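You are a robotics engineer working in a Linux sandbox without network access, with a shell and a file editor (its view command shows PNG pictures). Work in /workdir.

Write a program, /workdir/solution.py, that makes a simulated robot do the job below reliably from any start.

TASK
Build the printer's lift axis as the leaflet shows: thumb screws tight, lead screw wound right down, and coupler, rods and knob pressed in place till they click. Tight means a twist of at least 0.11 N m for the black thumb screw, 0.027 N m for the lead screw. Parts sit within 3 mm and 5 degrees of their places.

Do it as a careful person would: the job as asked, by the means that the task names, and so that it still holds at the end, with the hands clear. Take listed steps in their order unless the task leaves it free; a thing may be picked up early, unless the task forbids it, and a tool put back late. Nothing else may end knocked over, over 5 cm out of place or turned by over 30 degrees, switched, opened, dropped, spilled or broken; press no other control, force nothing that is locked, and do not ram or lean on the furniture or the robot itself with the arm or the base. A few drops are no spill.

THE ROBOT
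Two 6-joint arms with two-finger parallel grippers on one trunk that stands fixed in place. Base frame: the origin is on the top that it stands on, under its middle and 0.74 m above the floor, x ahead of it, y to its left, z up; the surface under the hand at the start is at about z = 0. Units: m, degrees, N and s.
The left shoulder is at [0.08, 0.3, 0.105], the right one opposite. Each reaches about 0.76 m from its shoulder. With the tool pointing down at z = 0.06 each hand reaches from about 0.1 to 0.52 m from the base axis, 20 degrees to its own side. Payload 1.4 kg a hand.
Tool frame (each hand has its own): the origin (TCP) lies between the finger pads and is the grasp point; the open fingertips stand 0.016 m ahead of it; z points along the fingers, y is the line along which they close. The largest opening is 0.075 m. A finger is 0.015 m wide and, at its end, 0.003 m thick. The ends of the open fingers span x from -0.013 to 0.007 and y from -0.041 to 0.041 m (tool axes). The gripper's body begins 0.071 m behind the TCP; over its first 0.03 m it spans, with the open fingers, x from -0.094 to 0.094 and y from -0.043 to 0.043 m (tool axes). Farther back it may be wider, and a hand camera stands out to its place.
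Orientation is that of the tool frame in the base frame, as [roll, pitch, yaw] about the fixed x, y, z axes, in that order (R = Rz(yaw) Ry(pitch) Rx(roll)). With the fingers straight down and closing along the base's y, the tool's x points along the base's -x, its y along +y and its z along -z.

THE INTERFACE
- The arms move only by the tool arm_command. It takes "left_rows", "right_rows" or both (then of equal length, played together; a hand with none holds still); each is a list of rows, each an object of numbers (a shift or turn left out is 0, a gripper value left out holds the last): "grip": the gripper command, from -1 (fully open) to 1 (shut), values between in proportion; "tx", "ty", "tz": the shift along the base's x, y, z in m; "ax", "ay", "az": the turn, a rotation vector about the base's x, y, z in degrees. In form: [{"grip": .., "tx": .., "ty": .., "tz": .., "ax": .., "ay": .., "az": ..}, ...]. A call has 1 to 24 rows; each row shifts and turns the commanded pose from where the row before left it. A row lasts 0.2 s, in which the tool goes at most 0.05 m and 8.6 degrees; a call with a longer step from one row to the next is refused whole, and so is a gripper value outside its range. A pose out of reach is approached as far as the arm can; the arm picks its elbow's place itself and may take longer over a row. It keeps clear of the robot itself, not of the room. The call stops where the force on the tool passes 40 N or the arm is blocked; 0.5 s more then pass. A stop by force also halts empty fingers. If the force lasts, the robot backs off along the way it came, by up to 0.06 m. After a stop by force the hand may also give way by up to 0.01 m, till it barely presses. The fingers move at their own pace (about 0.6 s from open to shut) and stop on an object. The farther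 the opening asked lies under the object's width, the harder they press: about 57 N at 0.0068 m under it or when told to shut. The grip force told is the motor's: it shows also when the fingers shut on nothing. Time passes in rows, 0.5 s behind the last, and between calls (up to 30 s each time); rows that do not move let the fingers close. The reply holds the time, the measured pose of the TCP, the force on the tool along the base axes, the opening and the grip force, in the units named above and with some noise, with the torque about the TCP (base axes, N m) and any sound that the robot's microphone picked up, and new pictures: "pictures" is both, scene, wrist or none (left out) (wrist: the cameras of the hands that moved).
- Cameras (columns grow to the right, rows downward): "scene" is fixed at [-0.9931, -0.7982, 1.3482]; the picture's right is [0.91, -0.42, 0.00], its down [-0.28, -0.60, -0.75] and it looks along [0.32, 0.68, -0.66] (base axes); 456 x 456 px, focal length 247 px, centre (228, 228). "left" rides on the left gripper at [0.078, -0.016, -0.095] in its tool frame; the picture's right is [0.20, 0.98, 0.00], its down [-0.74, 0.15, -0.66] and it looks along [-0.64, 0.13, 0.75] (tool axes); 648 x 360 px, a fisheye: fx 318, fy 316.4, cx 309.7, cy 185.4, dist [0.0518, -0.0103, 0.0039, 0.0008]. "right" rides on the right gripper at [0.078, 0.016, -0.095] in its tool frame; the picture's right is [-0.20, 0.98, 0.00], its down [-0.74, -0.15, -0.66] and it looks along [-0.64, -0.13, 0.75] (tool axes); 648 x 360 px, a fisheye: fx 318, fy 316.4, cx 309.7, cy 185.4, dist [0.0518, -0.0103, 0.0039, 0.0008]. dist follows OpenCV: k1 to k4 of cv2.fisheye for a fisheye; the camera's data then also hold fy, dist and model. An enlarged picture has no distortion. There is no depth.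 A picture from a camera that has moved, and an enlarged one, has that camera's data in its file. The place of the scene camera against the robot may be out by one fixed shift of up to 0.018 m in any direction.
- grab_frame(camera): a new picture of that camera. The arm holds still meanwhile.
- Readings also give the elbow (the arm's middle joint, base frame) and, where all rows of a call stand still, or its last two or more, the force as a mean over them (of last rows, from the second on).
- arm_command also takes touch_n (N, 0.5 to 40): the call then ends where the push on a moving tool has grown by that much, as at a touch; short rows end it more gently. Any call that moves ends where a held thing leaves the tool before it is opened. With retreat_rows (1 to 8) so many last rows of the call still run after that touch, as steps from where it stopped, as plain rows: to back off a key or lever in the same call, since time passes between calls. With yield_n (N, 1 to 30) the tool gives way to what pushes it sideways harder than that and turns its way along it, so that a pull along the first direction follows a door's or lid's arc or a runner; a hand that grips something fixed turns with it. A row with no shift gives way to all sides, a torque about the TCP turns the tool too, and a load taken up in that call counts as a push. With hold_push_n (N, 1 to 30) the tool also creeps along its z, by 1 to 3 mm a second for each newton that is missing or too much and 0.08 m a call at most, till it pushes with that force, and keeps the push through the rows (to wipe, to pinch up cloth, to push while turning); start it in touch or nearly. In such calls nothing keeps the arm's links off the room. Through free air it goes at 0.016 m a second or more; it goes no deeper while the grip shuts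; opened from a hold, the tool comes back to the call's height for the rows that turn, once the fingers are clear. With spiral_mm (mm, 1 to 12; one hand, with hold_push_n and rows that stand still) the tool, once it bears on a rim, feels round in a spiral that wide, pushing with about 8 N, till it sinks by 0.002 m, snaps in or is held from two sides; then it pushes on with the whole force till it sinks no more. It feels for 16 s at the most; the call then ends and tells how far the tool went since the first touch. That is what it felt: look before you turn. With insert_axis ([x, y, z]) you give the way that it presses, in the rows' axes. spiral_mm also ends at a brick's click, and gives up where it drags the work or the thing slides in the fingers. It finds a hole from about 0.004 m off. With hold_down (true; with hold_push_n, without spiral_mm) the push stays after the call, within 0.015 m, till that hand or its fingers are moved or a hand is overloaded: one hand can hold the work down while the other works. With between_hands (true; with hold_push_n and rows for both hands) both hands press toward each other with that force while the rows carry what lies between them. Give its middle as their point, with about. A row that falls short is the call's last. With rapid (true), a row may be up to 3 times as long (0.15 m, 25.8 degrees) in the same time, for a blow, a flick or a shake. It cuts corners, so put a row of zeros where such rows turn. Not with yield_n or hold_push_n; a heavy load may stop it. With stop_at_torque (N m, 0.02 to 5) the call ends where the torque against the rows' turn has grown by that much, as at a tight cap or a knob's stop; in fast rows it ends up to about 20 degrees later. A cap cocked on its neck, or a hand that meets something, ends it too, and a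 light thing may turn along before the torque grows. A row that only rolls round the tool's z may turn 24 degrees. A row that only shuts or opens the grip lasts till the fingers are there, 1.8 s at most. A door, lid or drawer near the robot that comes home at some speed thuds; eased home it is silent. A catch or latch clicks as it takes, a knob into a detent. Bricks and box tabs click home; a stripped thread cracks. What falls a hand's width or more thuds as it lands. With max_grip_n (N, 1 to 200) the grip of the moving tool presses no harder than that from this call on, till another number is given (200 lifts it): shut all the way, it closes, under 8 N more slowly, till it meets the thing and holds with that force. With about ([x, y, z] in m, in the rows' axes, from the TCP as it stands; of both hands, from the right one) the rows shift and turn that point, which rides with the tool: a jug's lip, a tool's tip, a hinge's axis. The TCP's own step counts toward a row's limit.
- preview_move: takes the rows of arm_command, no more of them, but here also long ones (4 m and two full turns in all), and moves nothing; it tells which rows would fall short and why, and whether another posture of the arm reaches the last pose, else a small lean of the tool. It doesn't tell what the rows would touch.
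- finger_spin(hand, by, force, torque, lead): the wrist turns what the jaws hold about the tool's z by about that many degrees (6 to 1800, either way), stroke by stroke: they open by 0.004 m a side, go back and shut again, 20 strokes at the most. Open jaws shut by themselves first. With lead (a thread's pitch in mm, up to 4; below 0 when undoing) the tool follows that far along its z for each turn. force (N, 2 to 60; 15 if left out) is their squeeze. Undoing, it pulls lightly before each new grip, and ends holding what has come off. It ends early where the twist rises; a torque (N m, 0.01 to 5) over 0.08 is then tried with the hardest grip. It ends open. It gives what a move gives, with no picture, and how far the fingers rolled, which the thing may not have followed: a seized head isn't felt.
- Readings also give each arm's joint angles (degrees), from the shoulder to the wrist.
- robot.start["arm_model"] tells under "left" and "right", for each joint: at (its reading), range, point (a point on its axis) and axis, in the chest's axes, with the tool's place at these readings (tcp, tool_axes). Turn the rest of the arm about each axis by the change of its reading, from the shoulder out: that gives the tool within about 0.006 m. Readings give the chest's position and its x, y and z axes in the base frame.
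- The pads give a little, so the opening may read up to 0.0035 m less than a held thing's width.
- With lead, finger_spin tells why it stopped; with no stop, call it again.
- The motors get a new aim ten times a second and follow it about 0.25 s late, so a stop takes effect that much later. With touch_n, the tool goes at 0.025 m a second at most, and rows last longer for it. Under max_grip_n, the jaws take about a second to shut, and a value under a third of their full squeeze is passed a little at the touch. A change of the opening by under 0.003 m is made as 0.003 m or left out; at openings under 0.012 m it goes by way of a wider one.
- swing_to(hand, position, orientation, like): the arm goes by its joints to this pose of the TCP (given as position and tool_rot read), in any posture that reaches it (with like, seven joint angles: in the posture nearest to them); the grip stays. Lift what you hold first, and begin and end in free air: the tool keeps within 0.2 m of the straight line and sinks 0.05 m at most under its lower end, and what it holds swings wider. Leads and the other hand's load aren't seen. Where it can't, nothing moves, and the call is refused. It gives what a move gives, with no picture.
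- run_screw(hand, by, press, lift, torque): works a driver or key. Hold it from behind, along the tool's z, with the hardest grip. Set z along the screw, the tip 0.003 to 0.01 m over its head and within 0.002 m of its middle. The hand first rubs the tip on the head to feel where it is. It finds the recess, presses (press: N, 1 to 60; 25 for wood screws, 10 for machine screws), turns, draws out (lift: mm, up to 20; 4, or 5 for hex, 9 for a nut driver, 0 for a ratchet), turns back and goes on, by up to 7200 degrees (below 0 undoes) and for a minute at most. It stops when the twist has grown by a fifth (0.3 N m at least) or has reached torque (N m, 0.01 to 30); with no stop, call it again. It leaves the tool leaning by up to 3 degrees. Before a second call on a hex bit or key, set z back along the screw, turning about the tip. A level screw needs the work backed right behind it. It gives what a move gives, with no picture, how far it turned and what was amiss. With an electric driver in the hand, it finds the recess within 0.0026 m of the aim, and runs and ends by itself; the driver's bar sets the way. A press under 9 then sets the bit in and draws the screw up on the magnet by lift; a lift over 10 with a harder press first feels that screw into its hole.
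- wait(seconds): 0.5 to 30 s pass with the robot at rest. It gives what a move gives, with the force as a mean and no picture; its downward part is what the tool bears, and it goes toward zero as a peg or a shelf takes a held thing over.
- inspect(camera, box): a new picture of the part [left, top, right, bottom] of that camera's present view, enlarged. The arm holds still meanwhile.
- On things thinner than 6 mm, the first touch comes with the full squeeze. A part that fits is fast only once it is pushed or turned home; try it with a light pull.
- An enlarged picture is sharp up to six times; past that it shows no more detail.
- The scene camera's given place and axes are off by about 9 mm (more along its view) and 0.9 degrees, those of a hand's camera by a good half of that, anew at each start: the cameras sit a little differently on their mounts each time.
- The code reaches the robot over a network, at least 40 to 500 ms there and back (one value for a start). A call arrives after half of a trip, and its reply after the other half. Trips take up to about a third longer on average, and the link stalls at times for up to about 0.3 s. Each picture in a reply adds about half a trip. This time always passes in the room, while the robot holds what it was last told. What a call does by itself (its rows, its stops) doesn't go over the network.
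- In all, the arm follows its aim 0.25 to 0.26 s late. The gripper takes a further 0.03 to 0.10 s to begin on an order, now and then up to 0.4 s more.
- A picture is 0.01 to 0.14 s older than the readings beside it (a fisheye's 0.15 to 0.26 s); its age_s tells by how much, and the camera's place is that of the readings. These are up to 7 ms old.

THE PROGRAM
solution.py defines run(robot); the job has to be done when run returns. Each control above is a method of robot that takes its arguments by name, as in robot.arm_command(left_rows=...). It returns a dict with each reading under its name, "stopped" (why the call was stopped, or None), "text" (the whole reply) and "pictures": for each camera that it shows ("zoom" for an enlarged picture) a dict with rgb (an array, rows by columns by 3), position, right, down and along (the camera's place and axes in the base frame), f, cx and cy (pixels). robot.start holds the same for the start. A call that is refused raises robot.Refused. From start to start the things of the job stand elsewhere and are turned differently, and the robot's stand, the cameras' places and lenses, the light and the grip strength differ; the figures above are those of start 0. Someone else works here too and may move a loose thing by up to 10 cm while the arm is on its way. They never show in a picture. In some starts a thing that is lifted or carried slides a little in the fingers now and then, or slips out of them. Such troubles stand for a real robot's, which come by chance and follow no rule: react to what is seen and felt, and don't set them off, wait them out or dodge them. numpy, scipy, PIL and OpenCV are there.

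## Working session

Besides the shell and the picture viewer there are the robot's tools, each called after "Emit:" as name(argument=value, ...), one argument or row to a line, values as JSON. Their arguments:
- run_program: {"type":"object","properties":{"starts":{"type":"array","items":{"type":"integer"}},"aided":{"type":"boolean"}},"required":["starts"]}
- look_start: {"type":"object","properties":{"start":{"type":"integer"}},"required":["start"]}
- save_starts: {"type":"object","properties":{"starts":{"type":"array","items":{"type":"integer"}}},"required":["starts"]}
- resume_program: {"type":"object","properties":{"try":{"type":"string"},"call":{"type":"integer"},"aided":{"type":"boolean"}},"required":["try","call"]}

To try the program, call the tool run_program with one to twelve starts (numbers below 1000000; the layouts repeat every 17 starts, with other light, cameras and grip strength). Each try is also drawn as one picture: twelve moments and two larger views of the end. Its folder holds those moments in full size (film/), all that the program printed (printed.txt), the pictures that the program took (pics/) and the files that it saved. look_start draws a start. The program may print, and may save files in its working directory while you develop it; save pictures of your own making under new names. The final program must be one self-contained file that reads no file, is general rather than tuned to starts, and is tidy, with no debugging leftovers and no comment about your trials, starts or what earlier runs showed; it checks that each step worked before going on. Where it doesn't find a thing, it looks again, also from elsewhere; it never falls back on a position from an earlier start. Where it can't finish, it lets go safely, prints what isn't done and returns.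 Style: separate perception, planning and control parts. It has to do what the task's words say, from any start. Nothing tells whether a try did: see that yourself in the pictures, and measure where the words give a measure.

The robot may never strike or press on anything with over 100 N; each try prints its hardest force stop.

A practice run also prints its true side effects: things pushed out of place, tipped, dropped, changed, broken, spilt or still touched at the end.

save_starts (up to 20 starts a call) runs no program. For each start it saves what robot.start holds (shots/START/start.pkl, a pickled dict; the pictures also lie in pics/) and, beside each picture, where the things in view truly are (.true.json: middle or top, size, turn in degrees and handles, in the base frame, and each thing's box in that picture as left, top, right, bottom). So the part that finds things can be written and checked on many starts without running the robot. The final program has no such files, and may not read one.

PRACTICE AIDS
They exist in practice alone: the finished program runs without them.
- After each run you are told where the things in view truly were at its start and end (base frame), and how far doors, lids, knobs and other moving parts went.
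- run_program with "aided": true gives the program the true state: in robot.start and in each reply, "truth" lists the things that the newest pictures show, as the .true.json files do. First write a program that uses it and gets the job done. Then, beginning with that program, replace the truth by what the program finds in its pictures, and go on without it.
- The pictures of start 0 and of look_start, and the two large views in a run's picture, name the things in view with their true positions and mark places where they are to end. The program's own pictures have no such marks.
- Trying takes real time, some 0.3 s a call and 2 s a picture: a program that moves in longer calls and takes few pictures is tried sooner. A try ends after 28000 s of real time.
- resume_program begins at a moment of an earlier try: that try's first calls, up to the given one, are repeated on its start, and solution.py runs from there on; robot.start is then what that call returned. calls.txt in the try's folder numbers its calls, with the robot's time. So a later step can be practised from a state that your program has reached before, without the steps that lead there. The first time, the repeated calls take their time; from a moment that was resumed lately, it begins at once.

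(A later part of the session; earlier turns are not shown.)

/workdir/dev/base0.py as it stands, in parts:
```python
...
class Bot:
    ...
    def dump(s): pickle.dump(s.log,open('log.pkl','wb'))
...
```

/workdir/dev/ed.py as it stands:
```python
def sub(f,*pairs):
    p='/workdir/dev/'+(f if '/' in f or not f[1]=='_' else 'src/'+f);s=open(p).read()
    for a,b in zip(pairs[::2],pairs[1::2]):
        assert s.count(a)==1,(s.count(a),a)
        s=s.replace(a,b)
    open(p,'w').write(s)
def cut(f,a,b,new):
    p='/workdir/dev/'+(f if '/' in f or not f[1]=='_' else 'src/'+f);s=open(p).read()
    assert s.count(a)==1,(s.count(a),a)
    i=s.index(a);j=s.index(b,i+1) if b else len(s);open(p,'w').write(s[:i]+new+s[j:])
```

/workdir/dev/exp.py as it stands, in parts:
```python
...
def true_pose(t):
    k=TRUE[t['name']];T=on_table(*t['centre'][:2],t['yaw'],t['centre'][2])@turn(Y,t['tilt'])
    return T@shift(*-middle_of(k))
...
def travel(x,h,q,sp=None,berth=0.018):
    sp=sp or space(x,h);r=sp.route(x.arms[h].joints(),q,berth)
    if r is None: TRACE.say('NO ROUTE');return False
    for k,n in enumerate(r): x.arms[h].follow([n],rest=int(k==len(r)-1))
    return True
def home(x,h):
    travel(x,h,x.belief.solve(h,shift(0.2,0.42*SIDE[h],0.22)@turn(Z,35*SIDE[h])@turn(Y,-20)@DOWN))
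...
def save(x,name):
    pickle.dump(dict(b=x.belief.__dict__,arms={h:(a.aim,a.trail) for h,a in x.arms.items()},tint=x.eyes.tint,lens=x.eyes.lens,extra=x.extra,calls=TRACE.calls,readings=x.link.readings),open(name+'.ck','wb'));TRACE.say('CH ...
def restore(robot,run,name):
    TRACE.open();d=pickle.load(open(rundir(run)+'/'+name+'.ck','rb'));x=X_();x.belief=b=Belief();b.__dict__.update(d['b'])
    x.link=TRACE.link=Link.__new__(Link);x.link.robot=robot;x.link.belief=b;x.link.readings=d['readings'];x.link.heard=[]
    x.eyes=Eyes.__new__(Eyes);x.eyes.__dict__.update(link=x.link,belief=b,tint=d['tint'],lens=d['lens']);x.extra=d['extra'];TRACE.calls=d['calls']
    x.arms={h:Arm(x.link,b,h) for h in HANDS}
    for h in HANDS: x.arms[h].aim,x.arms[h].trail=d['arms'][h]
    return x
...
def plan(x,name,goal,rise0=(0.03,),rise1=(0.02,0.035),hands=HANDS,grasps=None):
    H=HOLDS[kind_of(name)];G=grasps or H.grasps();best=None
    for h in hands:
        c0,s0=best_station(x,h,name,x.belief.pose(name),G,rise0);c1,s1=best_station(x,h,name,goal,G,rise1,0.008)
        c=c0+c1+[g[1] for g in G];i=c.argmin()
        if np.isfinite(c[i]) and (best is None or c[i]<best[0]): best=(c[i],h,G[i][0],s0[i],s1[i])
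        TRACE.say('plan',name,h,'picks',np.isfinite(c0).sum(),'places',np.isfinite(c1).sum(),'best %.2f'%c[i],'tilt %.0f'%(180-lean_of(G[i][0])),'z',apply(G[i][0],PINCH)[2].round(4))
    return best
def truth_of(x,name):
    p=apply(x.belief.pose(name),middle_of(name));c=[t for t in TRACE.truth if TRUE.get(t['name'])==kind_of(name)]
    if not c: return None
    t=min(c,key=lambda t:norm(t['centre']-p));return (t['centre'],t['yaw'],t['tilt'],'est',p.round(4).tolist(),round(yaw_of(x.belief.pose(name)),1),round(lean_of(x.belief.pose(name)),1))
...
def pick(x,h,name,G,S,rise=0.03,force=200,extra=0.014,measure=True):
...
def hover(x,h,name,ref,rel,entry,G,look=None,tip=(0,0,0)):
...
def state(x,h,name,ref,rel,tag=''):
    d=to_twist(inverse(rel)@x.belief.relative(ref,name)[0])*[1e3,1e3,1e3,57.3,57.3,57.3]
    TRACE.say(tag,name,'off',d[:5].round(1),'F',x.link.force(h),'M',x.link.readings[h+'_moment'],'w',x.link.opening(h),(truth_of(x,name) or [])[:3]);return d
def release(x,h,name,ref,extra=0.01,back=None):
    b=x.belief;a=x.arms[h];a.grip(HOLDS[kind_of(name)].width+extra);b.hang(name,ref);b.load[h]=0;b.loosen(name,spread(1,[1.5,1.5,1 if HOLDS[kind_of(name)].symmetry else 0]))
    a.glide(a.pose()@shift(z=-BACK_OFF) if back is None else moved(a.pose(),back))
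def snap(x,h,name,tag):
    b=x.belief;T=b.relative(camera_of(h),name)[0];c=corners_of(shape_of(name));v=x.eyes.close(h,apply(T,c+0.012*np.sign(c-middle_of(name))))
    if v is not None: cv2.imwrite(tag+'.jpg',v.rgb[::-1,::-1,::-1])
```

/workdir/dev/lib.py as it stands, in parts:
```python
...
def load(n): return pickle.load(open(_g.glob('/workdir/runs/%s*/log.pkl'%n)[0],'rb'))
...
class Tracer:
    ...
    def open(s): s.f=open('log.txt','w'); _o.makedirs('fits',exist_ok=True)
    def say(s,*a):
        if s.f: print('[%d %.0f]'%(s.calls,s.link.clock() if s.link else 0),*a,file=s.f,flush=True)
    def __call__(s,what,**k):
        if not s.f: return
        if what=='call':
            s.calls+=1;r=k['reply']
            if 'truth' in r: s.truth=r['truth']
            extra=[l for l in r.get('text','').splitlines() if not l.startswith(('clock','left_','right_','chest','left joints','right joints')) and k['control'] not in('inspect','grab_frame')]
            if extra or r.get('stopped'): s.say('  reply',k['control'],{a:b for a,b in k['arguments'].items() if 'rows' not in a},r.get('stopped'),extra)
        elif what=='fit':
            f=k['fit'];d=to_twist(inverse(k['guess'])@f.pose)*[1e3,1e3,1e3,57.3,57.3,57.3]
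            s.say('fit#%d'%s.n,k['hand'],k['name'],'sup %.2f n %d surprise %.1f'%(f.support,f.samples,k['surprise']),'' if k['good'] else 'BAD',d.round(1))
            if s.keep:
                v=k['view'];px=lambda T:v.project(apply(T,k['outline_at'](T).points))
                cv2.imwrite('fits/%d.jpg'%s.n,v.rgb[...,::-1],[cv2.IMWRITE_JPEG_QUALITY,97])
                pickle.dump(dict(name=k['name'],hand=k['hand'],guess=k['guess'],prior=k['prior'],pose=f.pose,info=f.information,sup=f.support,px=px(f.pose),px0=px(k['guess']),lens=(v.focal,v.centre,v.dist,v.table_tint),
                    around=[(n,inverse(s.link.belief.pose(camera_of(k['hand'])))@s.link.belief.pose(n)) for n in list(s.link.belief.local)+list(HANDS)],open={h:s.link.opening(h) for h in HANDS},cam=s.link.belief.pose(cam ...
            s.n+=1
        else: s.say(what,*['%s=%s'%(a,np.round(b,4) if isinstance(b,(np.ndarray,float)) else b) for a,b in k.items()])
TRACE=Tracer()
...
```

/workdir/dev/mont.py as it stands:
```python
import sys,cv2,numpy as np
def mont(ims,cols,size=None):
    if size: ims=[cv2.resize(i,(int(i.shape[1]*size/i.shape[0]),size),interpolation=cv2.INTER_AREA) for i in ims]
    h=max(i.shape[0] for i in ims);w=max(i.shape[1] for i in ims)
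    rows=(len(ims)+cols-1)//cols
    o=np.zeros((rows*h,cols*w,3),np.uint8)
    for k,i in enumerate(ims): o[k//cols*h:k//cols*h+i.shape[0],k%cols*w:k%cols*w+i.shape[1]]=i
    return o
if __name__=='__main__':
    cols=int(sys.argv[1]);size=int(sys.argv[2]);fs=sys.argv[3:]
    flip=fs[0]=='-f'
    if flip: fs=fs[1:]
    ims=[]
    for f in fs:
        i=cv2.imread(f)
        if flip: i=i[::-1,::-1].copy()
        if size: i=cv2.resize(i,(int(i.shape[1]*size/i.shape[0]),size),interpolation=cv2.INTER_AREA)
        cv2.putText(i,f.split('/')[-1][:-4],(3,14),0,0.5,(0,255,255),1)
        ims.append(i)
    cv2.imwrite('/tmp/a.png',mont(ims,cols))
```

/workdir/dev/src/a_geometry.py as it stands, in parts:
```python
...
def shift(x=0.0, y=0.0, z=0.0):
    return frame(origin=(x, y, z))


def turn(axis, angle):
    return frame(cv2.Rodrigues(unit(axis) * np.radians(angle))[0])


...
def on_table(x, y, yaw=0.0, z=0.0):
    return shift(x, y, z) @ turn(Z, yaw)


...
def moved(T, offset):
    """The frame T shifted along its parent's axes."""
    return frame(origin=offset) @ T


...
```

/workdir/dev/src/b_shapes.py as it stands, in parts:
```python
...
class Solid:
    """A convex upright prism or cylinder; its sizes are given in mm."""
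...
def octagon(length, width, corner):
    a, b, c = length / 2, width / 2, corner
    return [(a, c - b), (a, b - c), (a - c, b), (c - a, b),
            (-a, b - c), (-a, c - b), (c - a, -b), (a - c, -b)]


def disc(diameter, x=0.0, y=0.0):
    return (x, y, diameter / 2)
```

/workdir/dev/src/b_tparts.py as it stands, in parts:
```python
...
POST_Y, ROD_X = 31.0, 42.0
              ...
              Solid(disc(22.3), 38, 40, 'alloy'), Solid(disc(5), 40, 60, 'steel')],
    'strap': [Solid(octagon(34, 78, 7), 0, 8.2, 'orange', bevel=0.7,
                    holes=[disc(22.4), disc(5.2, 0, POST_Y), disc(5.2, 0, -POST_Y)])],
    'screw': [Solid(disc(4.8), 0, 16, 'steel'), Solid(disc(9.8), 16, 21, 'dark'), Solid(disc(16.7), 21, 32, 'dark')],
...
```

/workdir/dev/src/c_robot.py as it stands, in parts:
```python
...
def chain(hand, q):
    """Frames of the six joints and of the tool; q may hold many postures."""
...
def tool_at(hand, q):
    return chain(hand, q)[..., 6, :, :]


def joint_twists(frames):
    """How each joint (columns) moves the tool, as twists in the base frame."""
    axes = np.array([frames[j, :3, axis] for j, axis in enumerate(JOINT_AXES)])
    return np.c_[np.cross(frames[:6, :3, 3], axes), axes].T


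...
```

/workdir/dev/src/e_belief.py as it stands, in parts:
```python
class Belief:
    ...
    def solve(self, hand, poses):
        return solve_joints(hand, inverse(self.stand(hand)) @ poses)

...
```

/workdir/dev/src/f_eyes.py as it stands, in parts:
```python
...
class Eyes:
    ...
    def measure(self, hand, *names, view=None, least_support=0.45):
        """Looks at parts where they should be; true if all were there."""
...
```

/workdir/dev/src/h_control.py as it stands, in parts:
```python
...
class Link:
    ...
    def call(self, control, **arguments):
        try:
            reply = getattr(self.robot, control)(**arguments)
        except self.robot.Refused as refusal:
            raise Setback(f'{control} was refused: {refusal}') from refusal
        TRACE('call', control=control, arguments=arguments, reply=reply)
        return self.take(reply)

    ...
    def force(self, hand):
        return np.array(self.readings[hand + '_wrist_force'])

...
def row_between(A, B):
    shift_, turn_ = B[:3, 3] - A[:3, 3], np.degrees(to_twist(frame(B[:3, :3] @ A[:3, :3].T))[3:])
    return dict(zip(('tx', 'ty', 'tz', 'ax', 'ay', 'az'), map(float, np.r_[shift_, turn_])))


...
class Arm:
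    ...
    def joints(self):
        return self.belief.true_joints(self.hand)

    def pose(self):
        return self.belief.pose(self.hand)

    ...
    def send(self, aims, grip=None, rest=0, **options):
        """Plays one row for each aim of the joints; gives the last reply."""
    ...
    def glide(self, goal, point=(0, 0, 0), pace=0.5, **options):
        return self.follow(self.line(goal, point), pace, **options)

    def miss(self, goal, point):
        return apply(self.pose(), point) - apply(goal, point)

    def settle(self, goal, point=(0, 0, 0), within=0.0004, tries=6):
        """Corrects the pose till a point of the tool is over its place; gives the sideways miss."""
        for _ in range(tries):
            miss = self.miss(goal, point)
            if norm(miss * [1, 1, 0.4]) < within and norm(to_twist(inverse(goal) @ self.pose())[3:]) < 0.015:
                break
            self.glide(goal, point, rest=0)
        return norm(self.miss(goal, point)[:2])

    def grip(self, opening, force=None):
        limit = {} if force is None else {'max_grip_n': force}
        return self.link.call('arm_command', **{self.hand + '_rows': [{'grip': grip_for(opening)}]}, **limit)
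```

View /tmp/a.png

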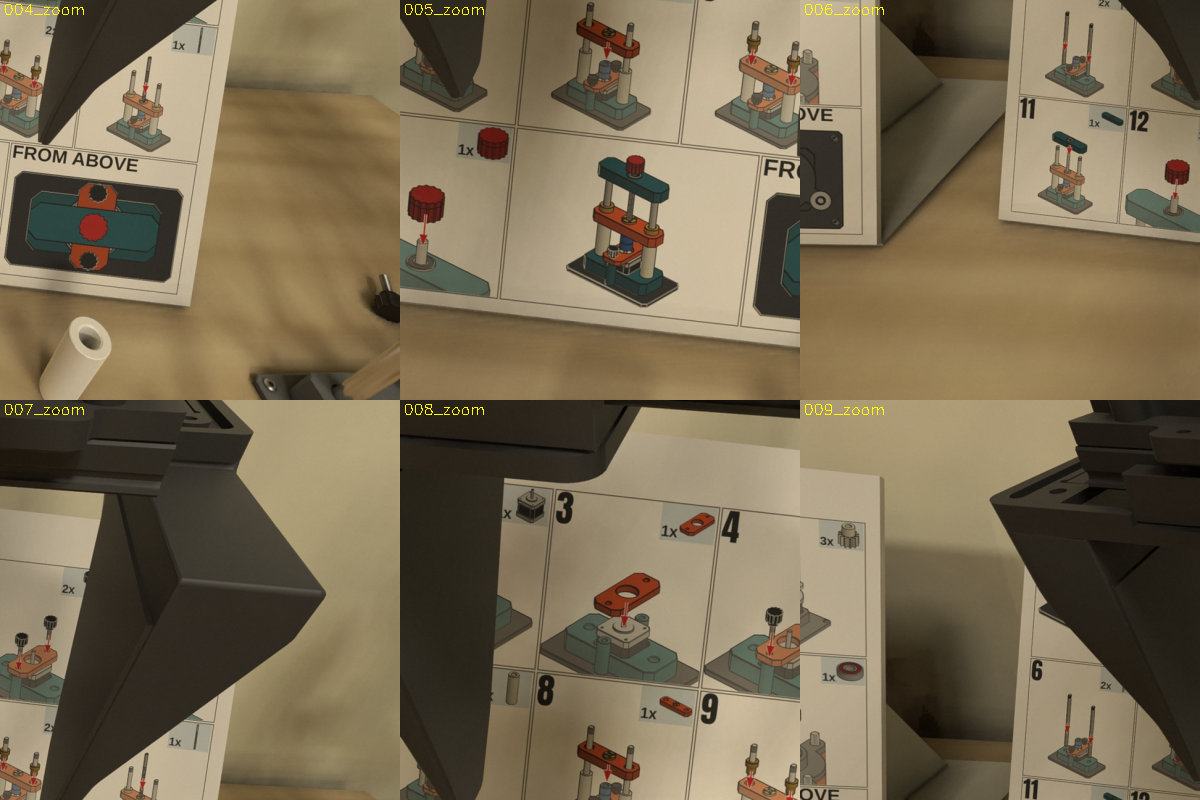

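```bash
cd /workdir/dev; python3 - <<'E'
from ed import *
sub('b_tparts.py',"""[Solid(octagon(34, 78, 7), 0, 8.2, 'orange', bevel=0.7,
                    holes=[disc(22.4), disc(5.2, 0, POST_Y), disc(5.2, 0, -POST_Y)])]""","""[Solid(octagon(78, 34, 7), 0, 8.2, 'orange', bevel=0.7,
                    holes=[disc(22.4), disc(5.2, POST_Y), disc(5.2, -POST_Y)])]""")
sub('exp.py',"T=on_table(*t['centre'][:2],t['yaw'],t['centre'][2])@turn(Y,t['tilt'])","T=on_table(*t['centre'][:2],t['yaw']+90*(k=='strap'),t['centre'][2])@turn(Y,t['tilt'])")
sub('h_control.py',"""            miss = self.miss(goal, point)
            if norm""","""            miss = self.miss(goal, point)
            TRACE('settle', miss=miss * 1e3, F=self.link.force(self.hand), dq=self.joints() - self.belief.solve(self.hand, goal), trail=self.trail)
            if norm""")
E
cat > /workdir/solution.py <<'E'
import sys; sys.path.insert(0,'/workdir/dev')
from exp import *
def run(robot):
    x=restore(robot,'011_start3','motor');b=x.belief;TRACE.truth=robot.start['truth']
    b.local['strap']=b.local['strap']@turn(Z,90)
    for name,rel,entry in (('strap',shift(z=0.046)@turn(Z,90),0.004),('screw 1',shift(0,0.031,0.0445),0.010)):
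        c,h,G,S0,S1=plan(x,name,b.pose('foot')@rel,rise1=(entry,entry+0.02));home(x,OTHER[h]);rel=rel@S1
        pick(x,h,name,G,S0);a=x.arms[h]
        goal,pt=hover(x,h,name,'foot',rel,entry,G,look=['foot','motor'] if name=='strap' else ['foot','strap']);snap(x,h,name,name+'0')
        for z in (entry-0.004,0.0,-0.003):
            a.glide(goal(z),pt,pace=0.2);state(x,h,name,'foot',rel,'down %.3f'%z)
        snap(x,h,name,name+'1')
        if name=='strap':
            release(x,h,name,'foot');x.eyes.measure(h,'foot',name);state(x,h,name,'foot',rel,'released')
        save(x,name)
    TRACE.say(x.link.readings['text'])
    for k in range(2):
        r=x.link.call('finger_spin',hand=h,by=720,force=15,torque=0.13,lead=0.8);snap(x,h,name,name+'s%d'%k);state(x,h,name,'foot',rel,'spun');TRACE.say(truth_of(x,'foot'))
E
```

```text
(no output)
```

Emit:
resume_program(
  try="011_start3",
  call=86,
  aided=true,
)

```text
start 3: the program ran to its end; ended at 252 s after 62 calls; force stops 0; side effects: la motor is still touched; la strap is still touched; la screw0 is still touched; picture: runs/012_start3/film.png
truly, at the start (base frame, m): axis foot middle [0.283, -0.061, 0.023], turned -80.0 degrees; lift motor middle [0.391, 0.055, 0.03], turned -92.0 degrees; motor strap middle [0.255, 0.181, 0.004], turned -116.0 degrees; stop sleeve middle [0.231, -0.181, 0.03], turned -173.0 degrees; stop sleeve middle [0.191, 0.071, 0.03], turned -48.0 degrees; brass bushing middle [0.386, -0.072, 0.012], turned 156.0 degrees; lift carriage middle [0.284, -0.264, 0.01], turned -143.0 degrees; top block middle [0.067, -0.129, 0.009], turned -137.0 degrees; black thumb screw middle [0.412, -0.262, 0.026], turned 90.0 degrees; guide rod middle [0.412, -0.136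, 0.09], turned 90.0 degrees; black thumb screw middle [0.406, -0.354, 0.009], turned -76.0 degrees; guide rod middle [0.412, -0.178, 0.09], turned 90.0 degrees; shaft coupler middle [0.268, 0.073, 0.01], turned 39.0 degrees; lead screw middle [0.412, -0.22, 0.073], turned 90.0 degrees; jog knob middle [0.318, 0.083, 0.009], turned 126.0 degrees; filament drive wheel middle [0.38, 0.372, 0.009], turned 90.0 degrees
truly, at the end (base frame, m): axis foot middle [0.285, -0.06, 0.023], turned -78.0 degrees; lift motor middle [0.287, -0.06, 0.04], turned -168.0 degrees; motor strap middle [0.284, -0.052, 0.054], turned 86.0 degrees; stop sleeve middle [0.231, -0.181, 0.03], turned -173.0 degrees; brass bushing middle [0.17, -0.144, 0.012], turned 88.0 degrees; stop sleeve middle [0.191, 0.071, 0.03], turned -48.0 degrees; brass bushing middle [0.386, -0.072, 0.012], turned 156.0 degrees; lift carriage middle [0.284, -0.264, 0.01], turned -143.0 degrees; top block middle [0.067, -0.129, 0.009], turned -137.0 degrees; black thumb screw middle [0.315, -0.054, 0.057], turned 35.0 degrees; guide rod middle [0.412, -0.136, 0.09], turned 90.0 degrees; guide rod middle [0.412, -0.178, 0.09], turned 90.0 degrees; shaft coupler middle [0.268, 0.073, 0.01], turned 39.0 degrees; jog knob middle [0.318, 0.083, 0.009], turned 126.0 degrees; ring gear middle [0.264, 0.476, 0.015], turned -82.0 degrees; output carrier middle [0.247, 0.385, 0.018], turned -105.0 degrees
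```

```bash
cd /workdir/runs/012_start3; cut -c1-420 log.txt; python3 ../../dev/mont.py 3 380 strap0.jpg strap1.jpg "screw 10.jpg" "screw 11.jpg" "screw 1s0.jpg" "screw 1s1.jpg"
```

```text
[86 126] plan strap left picks 3 places 16 best 0.94 tilt 0 z 0.0086
[86 126] plan strap right picks 0 places 12 best inf tilt 0 z 0.0086
[91 135] fit#0 left strap sup 0.98 n 242 surprise 1.1  [-0.7  0.3 -0.3  0.   0.2 -0.5]
[93 138] settle miss=[-0.3376  0.6827 -0.0555] F=[0.1 1.1 0.7] dq=[ 0.0978 -0.0542  0.0905  0.036   0.014   0.1006] trail=[ 0.0247  0.363  -0.2902  0.3969 -0.03    0.1898]
[94 139] settle miss=[-0.6869  0.0902 -0.634 ] F=[-0.9  0.8 -0.6] dq=[-0.0255  0.5108 -0.303   0.3835  0.0543  0.0021] trail=[ 0.0438 -0.0175 -0.0615  0.3569 -0.03    0.1582]
[95 140] settle miss=[-0.5113  0.7671 -0.955 ] F=[ 1.3 -0.9  0. ] dq=[ 0.0465  0.0876  0.1746 -0.0987 -0.0546  0.0661] trail=[ 0.0438 -0.0835 -0.1901  0.4344 -0.      0.1582]
[96 141] settle miss=[-2.0498  0.5717 -0.5642] F=[ 0.3 -0.5 -0.9] dq=[-0.0176  0.0501  0.1711  0.2079  0.1149 -0.1308] trail=[ 0.0312 -0.1452 -0.3298  0.28   -0.0693  0.2461]
[97 142] settle miss=[ 1.0668 -0.2597  0.1171] F=[-1.1  1.1 -0.8] dq=[-0.0227  0.1164 -0.1801 -0.0304 -0.0726  0.2288] trail=[ 0.0312 -0.1852 -0.191   0.3083 -0.0191  0.0745]
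[98 143] settle miss=[ 0.1893 -0.6072  0.2991] F=[ 0.3 -0.7  0.6] dq=[ 0.0355  0.0199 -0.1047  0.039   0.1558 -0.1308] trail=[ 0.0312 -0.1999 -0.0898  0.3083 -0.1346  0.1726]
[99 145] gripped strap w 0.0329 53.2 miss [-0.8 -0.3  0.1]
[101 146] fit#1 left strap sup 0.98 n 180 surprise 1.4  [-0.8 -0.6 -0.3  0.6  0.7  0.2]
[101 146] in hand strap True [-0.2  0.  -0.4  0.7  0.6 -0.2] w 0.0329
[104 153] fit#2 left foot sup 0.74 n 339 surprise 1.3  [-0.4 -0.5 -0.2 -0.1  0.1 -0.1]
[104 153] fit#3 left motor sup 0.85 n 46 surprise 2.8  [-0.8 -0.2  0.6 -0.4  0.1 -0.4]
[105 153] fit#4 left strap sup 0.90 n 184 surprise 0.3  [-0.1 -0.   0.   0.1 -0.1  0. ]
[106 154] settle miss=[0.0006 0.0115 1.6209] F=[ 0.1  0.5 -0.2] dq=[-0.0344 -0.0498 -0.2772  0.2889 -0.0786 -0.1452] trail=[ 0.1089  0.0743 -0.0279  0.038  -0.0724  0.2752]
[107 155] settle miss=[-0.0061 -0.1151 -1.3846] F=[-0.2 -1.2  1.5] dq=[ 0.0587 -0.1197  0.4861 -0.4564  0.1295  0.4254] trail=[ 0.0873  0.1143 -0.3898  0.3896 -0.171  -0.0432]
[108 156] settle miss=[-0.85    1.1231  0.2784] F=[ 0.6  1.4 -0.8] dq=[-0.0342 -0.0768  0.0489  0.2609  0.0023 -0.0924] trail=[ 0.1081  0.1995 -0.4243  0.2007 -0.224   0.0267]
[109 157] settle miss=[ 1.2607 -1.8267  0.8211] F=[-0.4  1.2  0.3] dq=[ 0.0559  0.256  -0.5849  0.0662  0.0386 -0.0419] trail=[ 0.0968  0.0075  0.0176  0.1609 -0.224   0.1334]
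[110 158] settle miss=[ 0.0678 -0.3205 -1.5042] F=[ 1.  -2.2 -0.1] dq=[-0.033   0.2019  0.0282 -0.1241 -0.0477  0.0876] trail=[ 0.1107 -0.2196 -0.0012  0.2614 -0.2193  0.0984]
[111 159] settle miss=[-0.5369  1.716  -1.821 ] F=[-0.3  0.  -0.9] dq=[ 0.0708  0.2319  0.0232  0.2891  0.083  -0.1085] trail=[ 0.0575 -0.4092 -0.0012  0.0484 -0.2647  0.18  ]
[112 160] hover strap miss 0.54 sd [0.44 0.44 0.42] ([0.283, -0.061, 0.056], 100.0, 1, 'est', [0.2829, -0.0616, 0.0552], -170.4, 0.2) ([0.283, -0.061, 0.023], -80.0, 0, 'est', [0.2827, -0.0611, 0.0225], -80.0, 0.1)
[114 162] down 0.000 strap off [ 0.  -0.2  0.2 -0.  -0.1] F [ 0.6 -1.9 -0.8] M [0.01, -0.01, -0.05] w 0.0329 ([0.283, -0.061, 0.051], 100.0, 1)
[115 163] down 0.000 strap off [-0.3  0.1 -1.   0.1  0.2] F [ 1.2 -1.9  1.2] M [0.0, 0.01, -0.02] w 0.0329 ([0.283, -0.061, 0.05], 100.0, 0)
[116 165] down -0.003 strap off [-0.3 -0.2 -1.7  0.2  0. ] F [ 1.  -0.9  1.8] M [0.01, -0.05, 0.02] w 0.0329 ([0.283, -0.061, 0.05], 100.0, 0)
[120 168] fit#5 left foot sup 0.77 n 305 surprise 1.3  [-0.5  0.3 -0.2 -0.1  0.1  0.1]
[120 168] fit#6 left strap sup 0.94 n 206 surprise 0.9  [-0.4  0.3  0.6  0.4  0.5 -0.1]
[120 168] released strap off [-0.3  0.1 -0.8  0.5  0.7] F [-0.6  1.2 -0.7] M [-0.01, -0.01, 0.01] w 0.044 ([0.283, -0.061, 0.05], 100.0, 0)
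[120 168] CHECKPOINT strap 120
[120 168] plan screw 1 left picks 0 places 13 best inf tilt 0 z 0.027
[120 168] plan screw 1 right picks 13 places 13 best 0.54 tilt 0 z 0.027
[125 179] fit#7 right screw 1 sup 0.84 n 57 surprise 0.9  [ 0.7 -1.8 -0.4 -0.   0.  -0.1]
[127 182] settle miss=[ 0.0612  0.2104 -1.1378] F=[1.1 0.  3.5] dq=[-0.0386  0.3152 -0.1326  0.1114 -0.0928  0.3186] trail=[-0.0457  0.0574  0.0011  0.0451  0.0161 -0.2448]
[128 183] gripped screw 1 w 0.0159 52.7 miss [ 1.   0.9 -1.4]
[130 185] fit#8 right screw 1 sup 0.87 n 72 surprise 2.5  [ 1.   0.  -0.7 -1.8  1.3  0. ]
[130 185] in hand screw 1 True [ 1.  -1.4  0.7 -1.9  1.1  0.3] w 0.0157
[134 194] fit#9 right foot sup 0.69 n 273 surprise 1.2  [-0.3 -0.5  0.1 -0.1  0.  -0. ]
[134 194] fit#10 right strap sup 0.88 n 218 surprise 1.9  [ 0.2  0.2 -0.1 -0.8 -0.2 -0.2]
[135 194] fit#11 right screw 1 sup 0.84 n 72 surprise 2.1  [ 0.   0.7 -0.1 -0.   0.1  0. ]
[136 196] settle miss=[1.3896 0.7822 3.3041] F=[0.  0.1 0.5] dq=[-0.0891 -0.2031 -0.4895  0.2691  0.0415 -0.1797] trail=[ 0.0119  0.4397 -0.2791  0.2422 -0.0926  0.1303]
[137 197] settle miss=[-0.9065  0.7722 -0.0723] F=[-0.6 -0.4  0.2] dq=[-0.0041  0.0556 -0.1069  0.0366 -0.3479  0.3763] trail=[ 0.0151  0.3979 -0.1982  0.2188  0.1711 -0.1516]
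[138 198] settle miss=[ 0.674  -0.5191  0.2867] F=[ 0.3 -1.2  0.7] dq=[ 0.0409  0.0047 -0.0237  0.0706  0.3142 -0.2667] trail=[ 0.0151  0.2974 -0.1797  0.1788 -0.0677  0.0488]
[139 199] settle miss=[-0.0554  0.2324  0.1826] F=[ 0.1 -0.2  0.7] dq=[ 0.0567  0.0255 -0.0695  0.0133  0.0404  0.2243] trail=[-0.0935  0.2974 -0.1797  0.1324 -0.0981 -0.1192]
[139 199] hover screw 1 miss 0.24 sd [0.46 0.37 0.43] ([0.315, -0.055, 0.075], -80.0, 2, 'est', [0.313, -0.0553, 0.073], 145.2, 0.2) ([0.283, -0.061, 0.023], -80.0, 0, 'est', [0.2826, -0.0609, 0.0225], -79.9, 0.1)
[141 200] down 0.006 screw 1 off [ 0.6 -0.1  5.7 -0.1 -0.2] F [-0.3 -0.3 -0.1] M [-0.03, 0.0, -0.03] w 0.0154 ([0.315, -0.055, 0.069], -80.0, 2)
[142 202] down 0.000 screw 1 off [ 0.2  0.6  1.1  0.1 -0. ] F [0.2 0.5 1.2] M [0.01, 0.04, 0.04] w 0.0154 ([0.315, -0.056, 0.064], -80.0, 2)
[143 203] down -0.003 screw 1 off [ 0.2  0.5 -1.9  0.3 -0.1] F [ 0.2 -0.5  1.1] M [-0.03, 0.03, -0.04] w 0.0154 ([0.315, -0.056, 0.061], -80.0, 3)
[144 203] CHECKPOINT screw 1 144
[144 203] 3.45 times; it has an f, cx and cy of its own
[145 203]   reply finger_spin {'hand': 'right', 'by': 720, 'force': 15, 'torque': 0.13, 'lead': 0.8} the grip shut on nothing ['fingers rolled: 243.0', 'strokes: 3', 'stopped: the grip shut on nothing']
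[146 249] spun screw 1 off [  9.7   5.7 -10.7   3.6   1.8] F [-0.5  0.8  0.2] M [0.02, -0.03, -0.02] w 0.0421 ([0.314, -0.055, 0.057], 37.0, 0)
[146 249] ([0.284, -0.06, 0.023], -79.0, 0, 'est', [0.2826, -0.0609, 0.0225], -79.9, 0.1)
[147 249]   reply finger_spin {'hand': 'right', 'by': 720, 'force': 15, 'torque': 0.13, 'lead': 0.8} the jaws are shut, and hold nothing ['fingers rolled: 0.0', 'strokes: 0', 'stopped: the jaws are shut, and hold nothing']
[148 252] spun screw 1 off [ 8.9  5.  -9.5  3.4  1.8] F [0.2 1.5 2.8] M [0.02, -0.1, -0.03] w 0.037 ([0.315, -0.054, 0.057], 35.0, 0)
[148 252] ([0.285, -0.06, 0.023], -78.0, 0, 'est', [0.2826, -0.0609, 0.0225], -79.9, 0.1)
```

View /tmp/a.png

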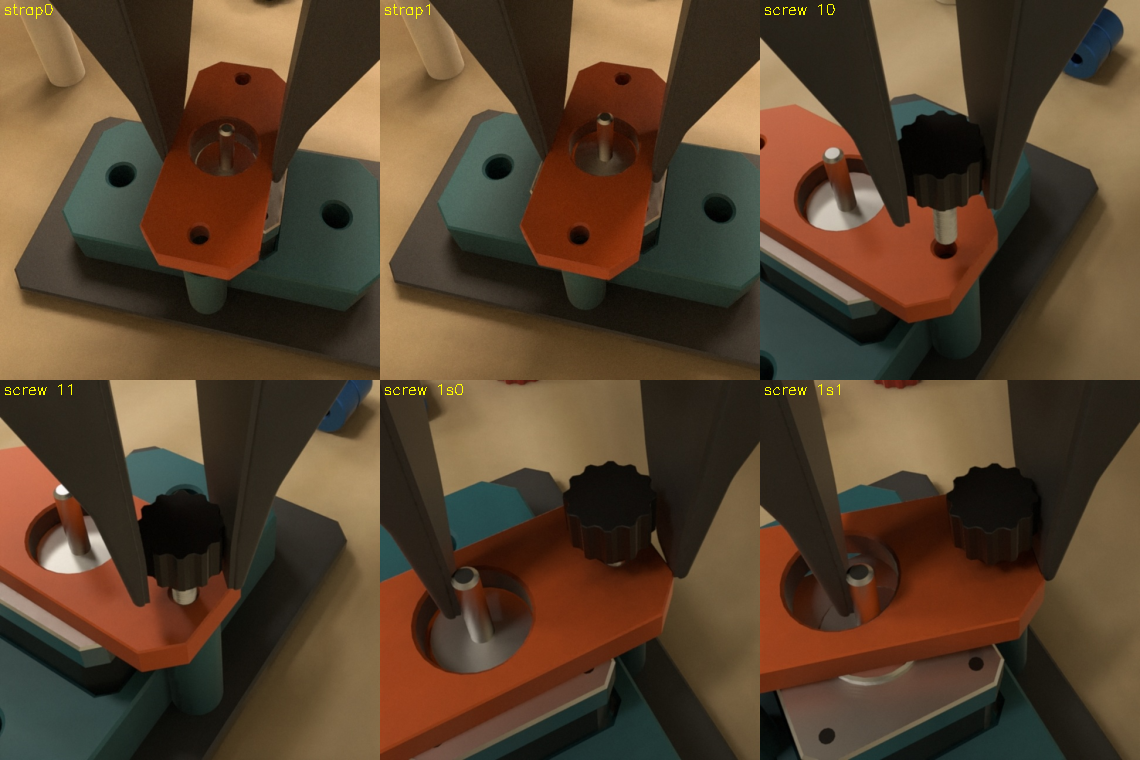

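```bash
cd /workdir/dev; cat ident.py ident2.py; cat ../runs/009_start0/solution.py; ls ../runs/009_start0
```

```text
from lib import *
import base0 as B
for st in (0,8):
    L=load('009_start%d'%st)
    for h in ('left','right'):
        E=[];TAU=[];tags=[]
        for l in L:
            d=l[h];p,R,P,A=B.fk(h,d['q'],True);J=np.c_[np.cross(A,p-P),A]
            E.append(d['qc']-d['q']);TAU.append(J@d['W']);tags.append(l['tag'])
        E=np.array(E);TAU=np.array(TAU);tags=np.array(tags)
        k=[np.polyfit(np.radians(E[3:,j]),TAU[3:,j],1) for j in range(6)]
        print(st,h,'kp',np.round([a[0] for a in k],1),'bias',np.round([a[1] for a in k],2),'res',np.round([np.std(TAU[3:,j]-np.polyval(k[j],np.radians(E[3:,j]))) for j in range(6)],3))
        if h=='right' and st==0:
            for i in list(range(2,30))+list(range(50,56)): print(tags[i][:4],E[i].round(2),(L[i][h]['q']-L[i-1][h]['q']).round(2),TAU[i].round(2))
        w=np.flatnonzero(tags=='wait')
        dq=np.array([L[i][h]['qc']-L[i-2][h]['q'] for i in w])
        for j in range(6):
            print('   j',j,'+',E[w][dq[:,j]>2,j].mean().round(2),E[w][dq[:,j]>2,j].std().round(2),'-',E[w][dq[:,j]<-2,j].mean().round(2),E[w][dq[:,j]<-2,j].std().round(2),end=';')
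        print()
from lib import *
import base0 as B
L=load('009_start8');h='left'
im=np.full((900,1700,3),255,np.uint8)
for j in range(6):
    y0=75+150*j
    for v in(-1,-.5,0,.5,1): cv2.line(im,(0,int(y0-v*60)),(1700,int(y0-v*60)),(200,200,200) if v else (0,0,0))
    for i in range(3,len(L)):
        d=L[i][h];e=d['qc'][j]-d['q'][j];dq=d['q'][j]-L[i-1][h]['q'][j];c={'big':(0,0,255),'wait':(0,160,255),'step':(255,0,0),'jump':(0,160,0),'tiny':(255,0,255),'still':(0,0,0)}[L[i]['tag']]
        cv2.circle(im,(i*8,int(y0-e*60)),3,c,-1)
        cv2.line(im,(i*8,y0),(i*8,int(y0-np.clip(dq,-1.2,1.2)*60)),(130,130,130),2)
cv2.imwrite('/tmp/a.png',im)
print(np.round([L[i]['t']-L[i-1]['t'] for i in range(1,30)],2))
d=np.array([l[h]['q']-l[h]['qr'] for l in L]);print(d.mean(0),d.std(0))
import sys; sys.path.insert(0,'/workdir/dev')
from base0 import *
def run(robot):
    b = Bot(robot); rng=np.random.default_rng(1); LOG=[]
    cmd={h:b.pose(h) for h in SIDE}
    def send(Q,n,tail=0,tag=''):
        kw={}
        for h in SIDE:
            qa=ik(h,*cmd[h]); W=[cmd[h]]+[fk(h,qa+(Q[h]-qa)*t) for t in np.linspace(0,1,n+1)[1:]]
            D=[np.r_[y[0]-x[0],rvec(y[1]@x[1].T)] for x,y in zip(W,W[1:])]
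            kw[h+'_rows']=[dict(zip(('tx','ty','tz','ax','ay','az'),map(float,x))) for x in D]+[{}]*tail; cmd[h]=W[-1]
        rep=b.upd(robot.arm_command(**kw))
        if rep['stopped']: print('STOP',rep['stopped'])
        note(Q,tag); return rep
    def note(Q,tag):
        LOG.append(dict(tag=tag,t=b.last['clock'],**{h:dict(qc=Q[h].copy(),q=ik(h,*b.pose(h)),qr=b.q(h),W=np.r_[b.last[h+'_wrist_force'],b.last[h+'_moment']]) for h in SIDE}))
    Q={h:ik(h,cmd[h][0]+[-0.02,0,0.06],rot(Y,-15)@DOWN) for h in SIDE}; send(Q,6,0,'up')
    Q0={h:ik(h,[0.26,0.3*SIDE[h],0.17],rot(Y,-20)@DOWN) for h in SIDE}; rep=send(Q0,6,0,'home'); print(rep['text'])
    for k in range(24):
        d=rng.uniform(-1,1,6)*[15,6,6,6,12,25]
        Q={h:np.minimum(Q0[h]+d,HI-2) for h in SIDE}; send(Q,12,0,'big')
        rep=b.upd(robot.wait(seconds=1.0)); note(Q,'wait')
        s=rng.choice([-1,1],6)
        if k%3==0:
            for j in range(14):
                Q={h:np.minimum(Q[h]+s*0.2,HI-0.5) for h in SIDE}; send(Q,1,0,'step')
        elif k%3==1:
            Q={h:np.minimum(Q[h]+s*2.2,HI-0.5) for h in SIDE}; send(Q,2,0,'jump')
            for j in range(4):
                Q={h:np.minimum(Q[h]+s*0.05,HI-0.5) for h in SIDE}; send(Q,1,0,'tiny')
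            send(Q,1,2,'still')
    print(rep['text']); print({k:v for k,v in rep.items() if k not in('text','pictures')})
    pickle.dump(LOG,open('log.pkl','wb'))
calls.txt
film
film.png
log.pkl
pics
printed.txt
solution.py
```

```bash
cd /workdir/dev; python3 ident2.py; python3 ident.py | grep -A1 kp
```

```text
[1.7 3.  1.6 0.8 0.8 0.7 0.9 0.8 0.7 0.8 0.9 0.8 0.8 0.7 0.8 0.8 1.  2.9 1.6 1.  0.8 0.7 0.8 0.8 1.2 2.9 1.6 3.  1.5]
[ 0.0018  0.0034 -0.0353  0.0335 -0.0042 -0.0042] [0.05   0.0455 0.0484 0.0448 0.0499 0.0538]
0 left kp [ -9.   -2.  -29.1  -0.5   0.2  -1.5] bias [ 0.    0.03 -0.14  0.01 -0.02 -0.  ] res [0.118 0.163 0.28  0.195 0.107 0.039]
   j 0 + 0.07 0.23 - -0.28 0.16;   j 1 + 0.48 0.18 - -0.11 0.2;   j 2 + 0.08 0.32 - -0.81 0.16;   j 3 + 0.51 0.21 - -0.33 0.24;   j 4 + 0.21 0.18 - -0.54 0.23;   j 5 + 0.06 0.16 - -0.64 0.25;
0 right kp [ -8.5  -2.  -25.8   1.    0.3  -2.2] bias [ 0.04  0.04 -0.13  0.01 -0.03  0.  ] res [0.125 0.156 0.248 0.194 0.111 0.041]
big [ 0.19  0.15 -0.55  0.4  -0.31 -0.48] [-0.32  4.88 -3.21  4.56 -4.34 -3.99] [-0.09  0.33  0.63  0.14  0.11 -0.03]
--
8 left kp [ -9.5  -0.8 -30.6   0.3  -1.5  -2.3] bias [ 0.04  0.03 -0.19  0.02 -0.02  0.  ] res [0.119 0.159 0.24  0.208 0.106 0.039]
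   j 0 + 0.33 0.17 - -0.08 0.17;   j 1 + 0.53 0.17 - -0.13 0.22;   j 2 + 0.15 0.14 - -1.01 0.22;   j 3 + 0.67 0.1 - -0.43 0.11;   j 4 + 0.47 0.18 - -0.5 0.17;   j 5 + 0.58 0.2 - -0.47 0.21;
8 right kp [-10.9  -1.4 -28.4   2.    0.1  -2. ] bias [ 0.02  0.04 -0.2   0.   -0.01 -0.  ] res [0.123 0.156 0.251 0.21  0.109 0.039]
   j 0 + 0.27 0.22 - -0.16 0.19;   j 1 + 0.56 0.11 - -0.05 0.19;   j 2 + 0.2 0.22 - -0.96 0.17;   j 3 + 0.62 0.1 - -0.36 0.17;   j 4 + 0.19 0.21 - -0.53 0.19;   j 5 + 0.29 0.2 - -0.5 0.23;
```

View /tmp/a.png

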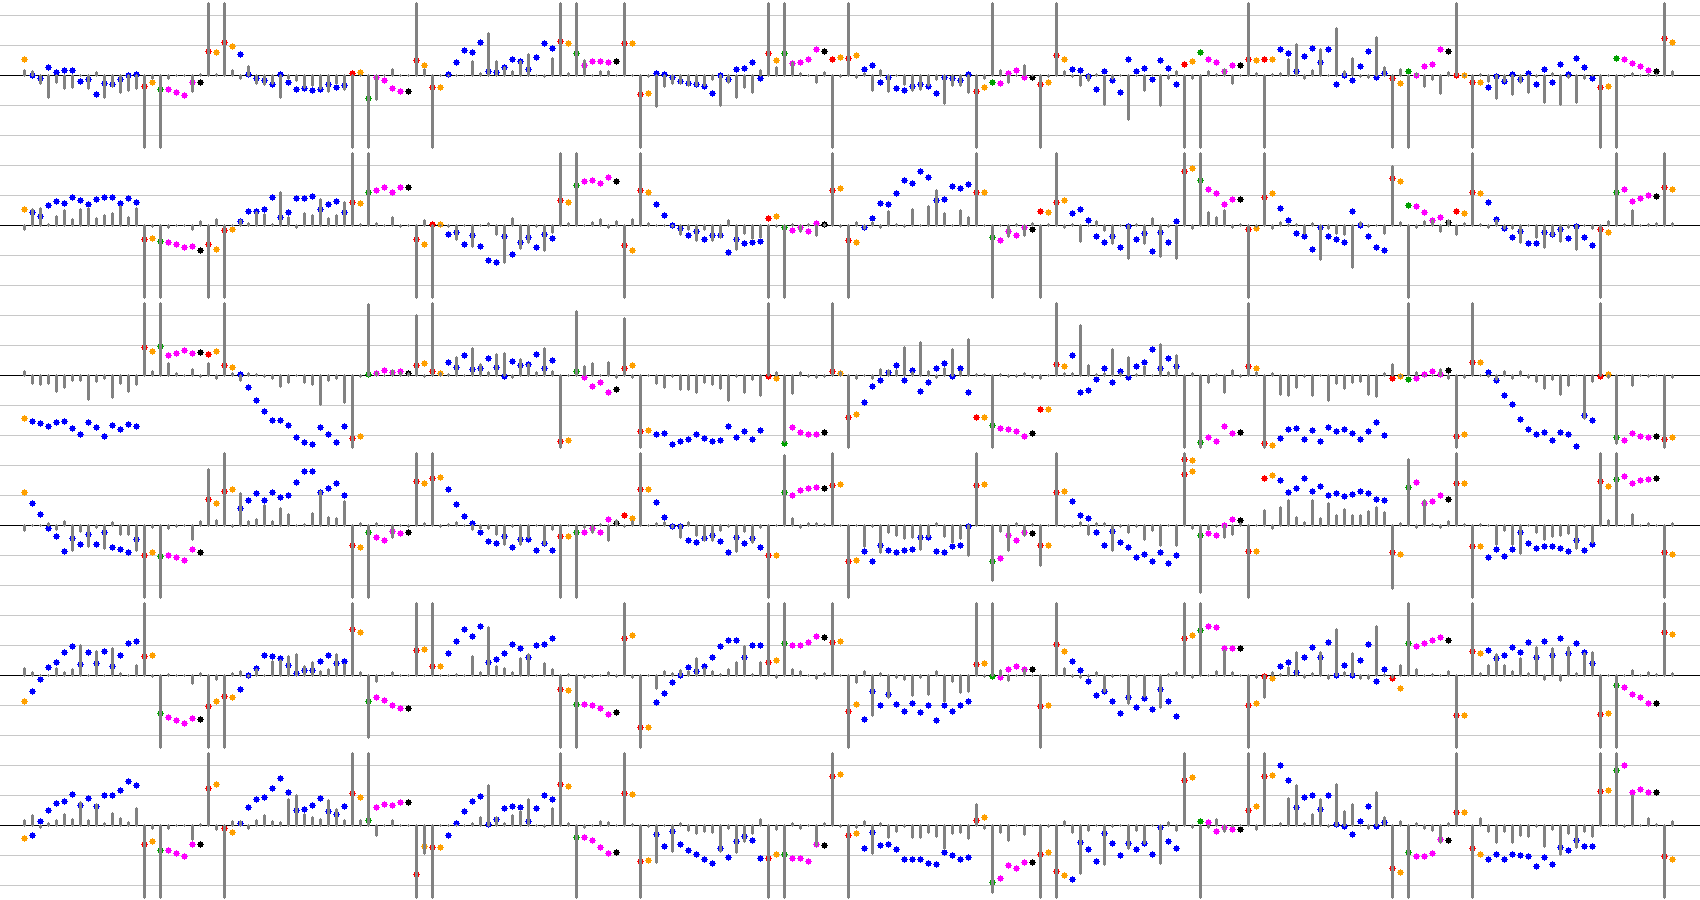

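```bash
cd /workdir/dev; cat > /tmp/t.py <<'E'
import sys; sys.path.insert(0,'/workdir/dev')
from lib import *
D=[];D2=[];D3=[];W=[];S=[];B=[]
for st in (0,8):
    L=load('009_start%d'%st)
    for h in HANDS:
        E=np.array([l[h]['qc']-l[h]['q'] for l in L]);Q=np.array([l[h]['q'] for l in L]);tags=[l['tag'] for l in L]
        for i in range(3,len(L)):
            if all(t=='step' for t in tags[i-9:i+1]): D.append(E[i]-E[i-1]);D2.append(E[i]-E[i-2]);D3.append(E[i]-E[i-3])
            if tags[i]=='wait': W.append(Q[i]-Q[i-1])
            if tags[i]=='still': S.append(Q[i]-Q[i-1])
            if tags[i]=='tiny': B.append(Q[i]-Q[i-1])
D=np.array(D);print(len(D),D.std(0),np.std(D2,0),np.std(D3,0));print(np.corrcoef(D.T).round(2))
for n,a in(('wait',W),('still',S),('tiny',B)): print(n,np.sqrt(np.mean(np.square(a),0)),np.abs(a).max(0))
E
python3 /tmp/t.py
```

```text
184 [0.188  0.201  0.1692 0.1503 0.2135 0.1933] [0.2204 0.2385 0.2494 0.2237 0.244  0.2402] [0.2209 0.2714 0.2889 0.2749 0.2731 0.2727]
[[ 1.    0.02 -0.1   0.06  0.72  0.69]
 [ 0.02  1.   -0.61  0.48  0.04  0.03]
 [-0.1  -0.61  1.   -0.68 -0.11 -0.12]
 [ 0.06  0.48 -0.68  1.   -0.   -0.05]
 [ 0.72  0.04 -0.11 -0.    1.    0.74]
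 [ 0.69  0.03 -0.12 -0.05  0.74  1.  ]]
wait [0.0444 0.0472 0.0429 0.0426 0.0541 0.0667] [0.1169 0.2601 0.1502 0.2269 0.2112 0.4685]
still [0.0467 0.0332 0.0287 0.0557 0.0445 0.0661] [0.1207 0.0906 0.0773 0.2652 0.1274 0.3118]
tiny [0.1505 0.1284 0.1495 0.1353 0.1334 0.1323] [0.6431 0.6313 0.5749 0.4687 0.611  0.4938]
```

```bash
cd /workdir/dev; cat >> /tmp/t.py <<'E'
C={1:[],2:[],3:[],4:[]}
for st in (0,8):
    L=load('009_start%d'%st)
    for h in HANDS:
        E=np.array([l[h]['qc']-l[h]['q'] for l in L]);Q=np.array([l[h]['q'] for l in L]);tags=[l['tag'] for l in L]
        for i in range(3,len(L)):
            if all(t=='step' for t in tags[i-9:i+1]):
                for k in C:
                    A,B=tool_at(h,Q[i]),tool_at(h,Q[i]+E[i]-E[i-k]);C[k].append(list(row_between(A,B).values()))
for k in C: print(k,np.std(C[k],0)*[1e3,1e3,1e3,1,1,1])
print(np.corrcoef(np.array(C[1]).T).round(2))
E
python3 /tmp/t.py | tail -10
```

```text
1 [0.5346 0.4913 0.6434 0.1622 0.2053 0.1615]
2 [0.7332 0.7099 0.8014 0.1915 0.2361 0.2445]
3 [0.897  0.7428 0.8689 0.2183 0.2689 0.2925]
4 [1.245  0.8064 0.9387 0.2509 0.2933 0.2912]
[[ 1.   -0.04  0.12 -0.1  -0.13 -0.19]
 [-0.04  1.    0.07  0.25 -0.01  0.46]
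 [ 0.12  0.07  1.   -0.01 -0.48 -0.1 ]
 [-0.1   0.25 -0.01  1.    0.01  0.31]
 [-0.13 -0.01 -0.48  0.01  1.    0.11]
 [-0.19  0.46 -0.1   0.31  0.11  1.  ]]
```

```bash
cd /workdir/dev; python3 - <<'E'
from ed import *
sub('lib.py',"""            s.calls+=1;r=k['reply']
""","""            s.calls+=1;r=k['reply']
            s.last=r
""")
E
cat > /workdir/solution.py <<'E'
import sys; sys.path.insert(0,'/workdir/dev')
from exp import *
def run(robot):
    x=restore(robot,'011_start3','motor');b=x.belief;TRACE.truth=robot.start['truth'];rng=np.random.default_rng(0);L=[]
    home(x,'right')
    for h,p,yaw in(('left',(0.17,0.3),0),('right',(0.15,-0.42),40)):
        a=x.arms[h];a.grip(0);T=on_table(*p,yaw,0.0166)@DOWN
        travel(x,h,b.solve(h,moved(T,0.04*Z)));a.glide(moved(T,0.002*Z));a.glide(moved(T,-0.002*Z),pace=0.1)
        q0=b.reading[h].copy();J=joint_twists(chain(h,q0));P=tool_at(h,q0)[:3,3]
        kp=np.array([80,80,80,20,10,10.])
        for k in range(30):
            F=np.r_[rng.uniform(-3,3,2),-rng.uniform(6,22)];W=np.r_[F,np.cross(P,F)+[0,0,rng.uniform(-.1,.1)]]
            aim=q0+a.USUAL_TRAIL+np.degrees(J.T@W/kp)
            r=a.send(np.array([(a.aim+aim)/2,aim]),rest=3)
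            L.append(dict(h=h,aim=a.aim.copy(),q=b.reading[h].copy(),F=r[h+'_wrist_force'],M=r[h+'_moment'],asked=F,stopped=r['stopped']))
            if k<2: TRACE.say(r['text'],[k for k in r])
        a.send(np.array([q0]));a.glide(moved(T,0.05*Z))
    pickle.dump(L,open('log.pkl','wb'))
E
```

```text
(no output)
```

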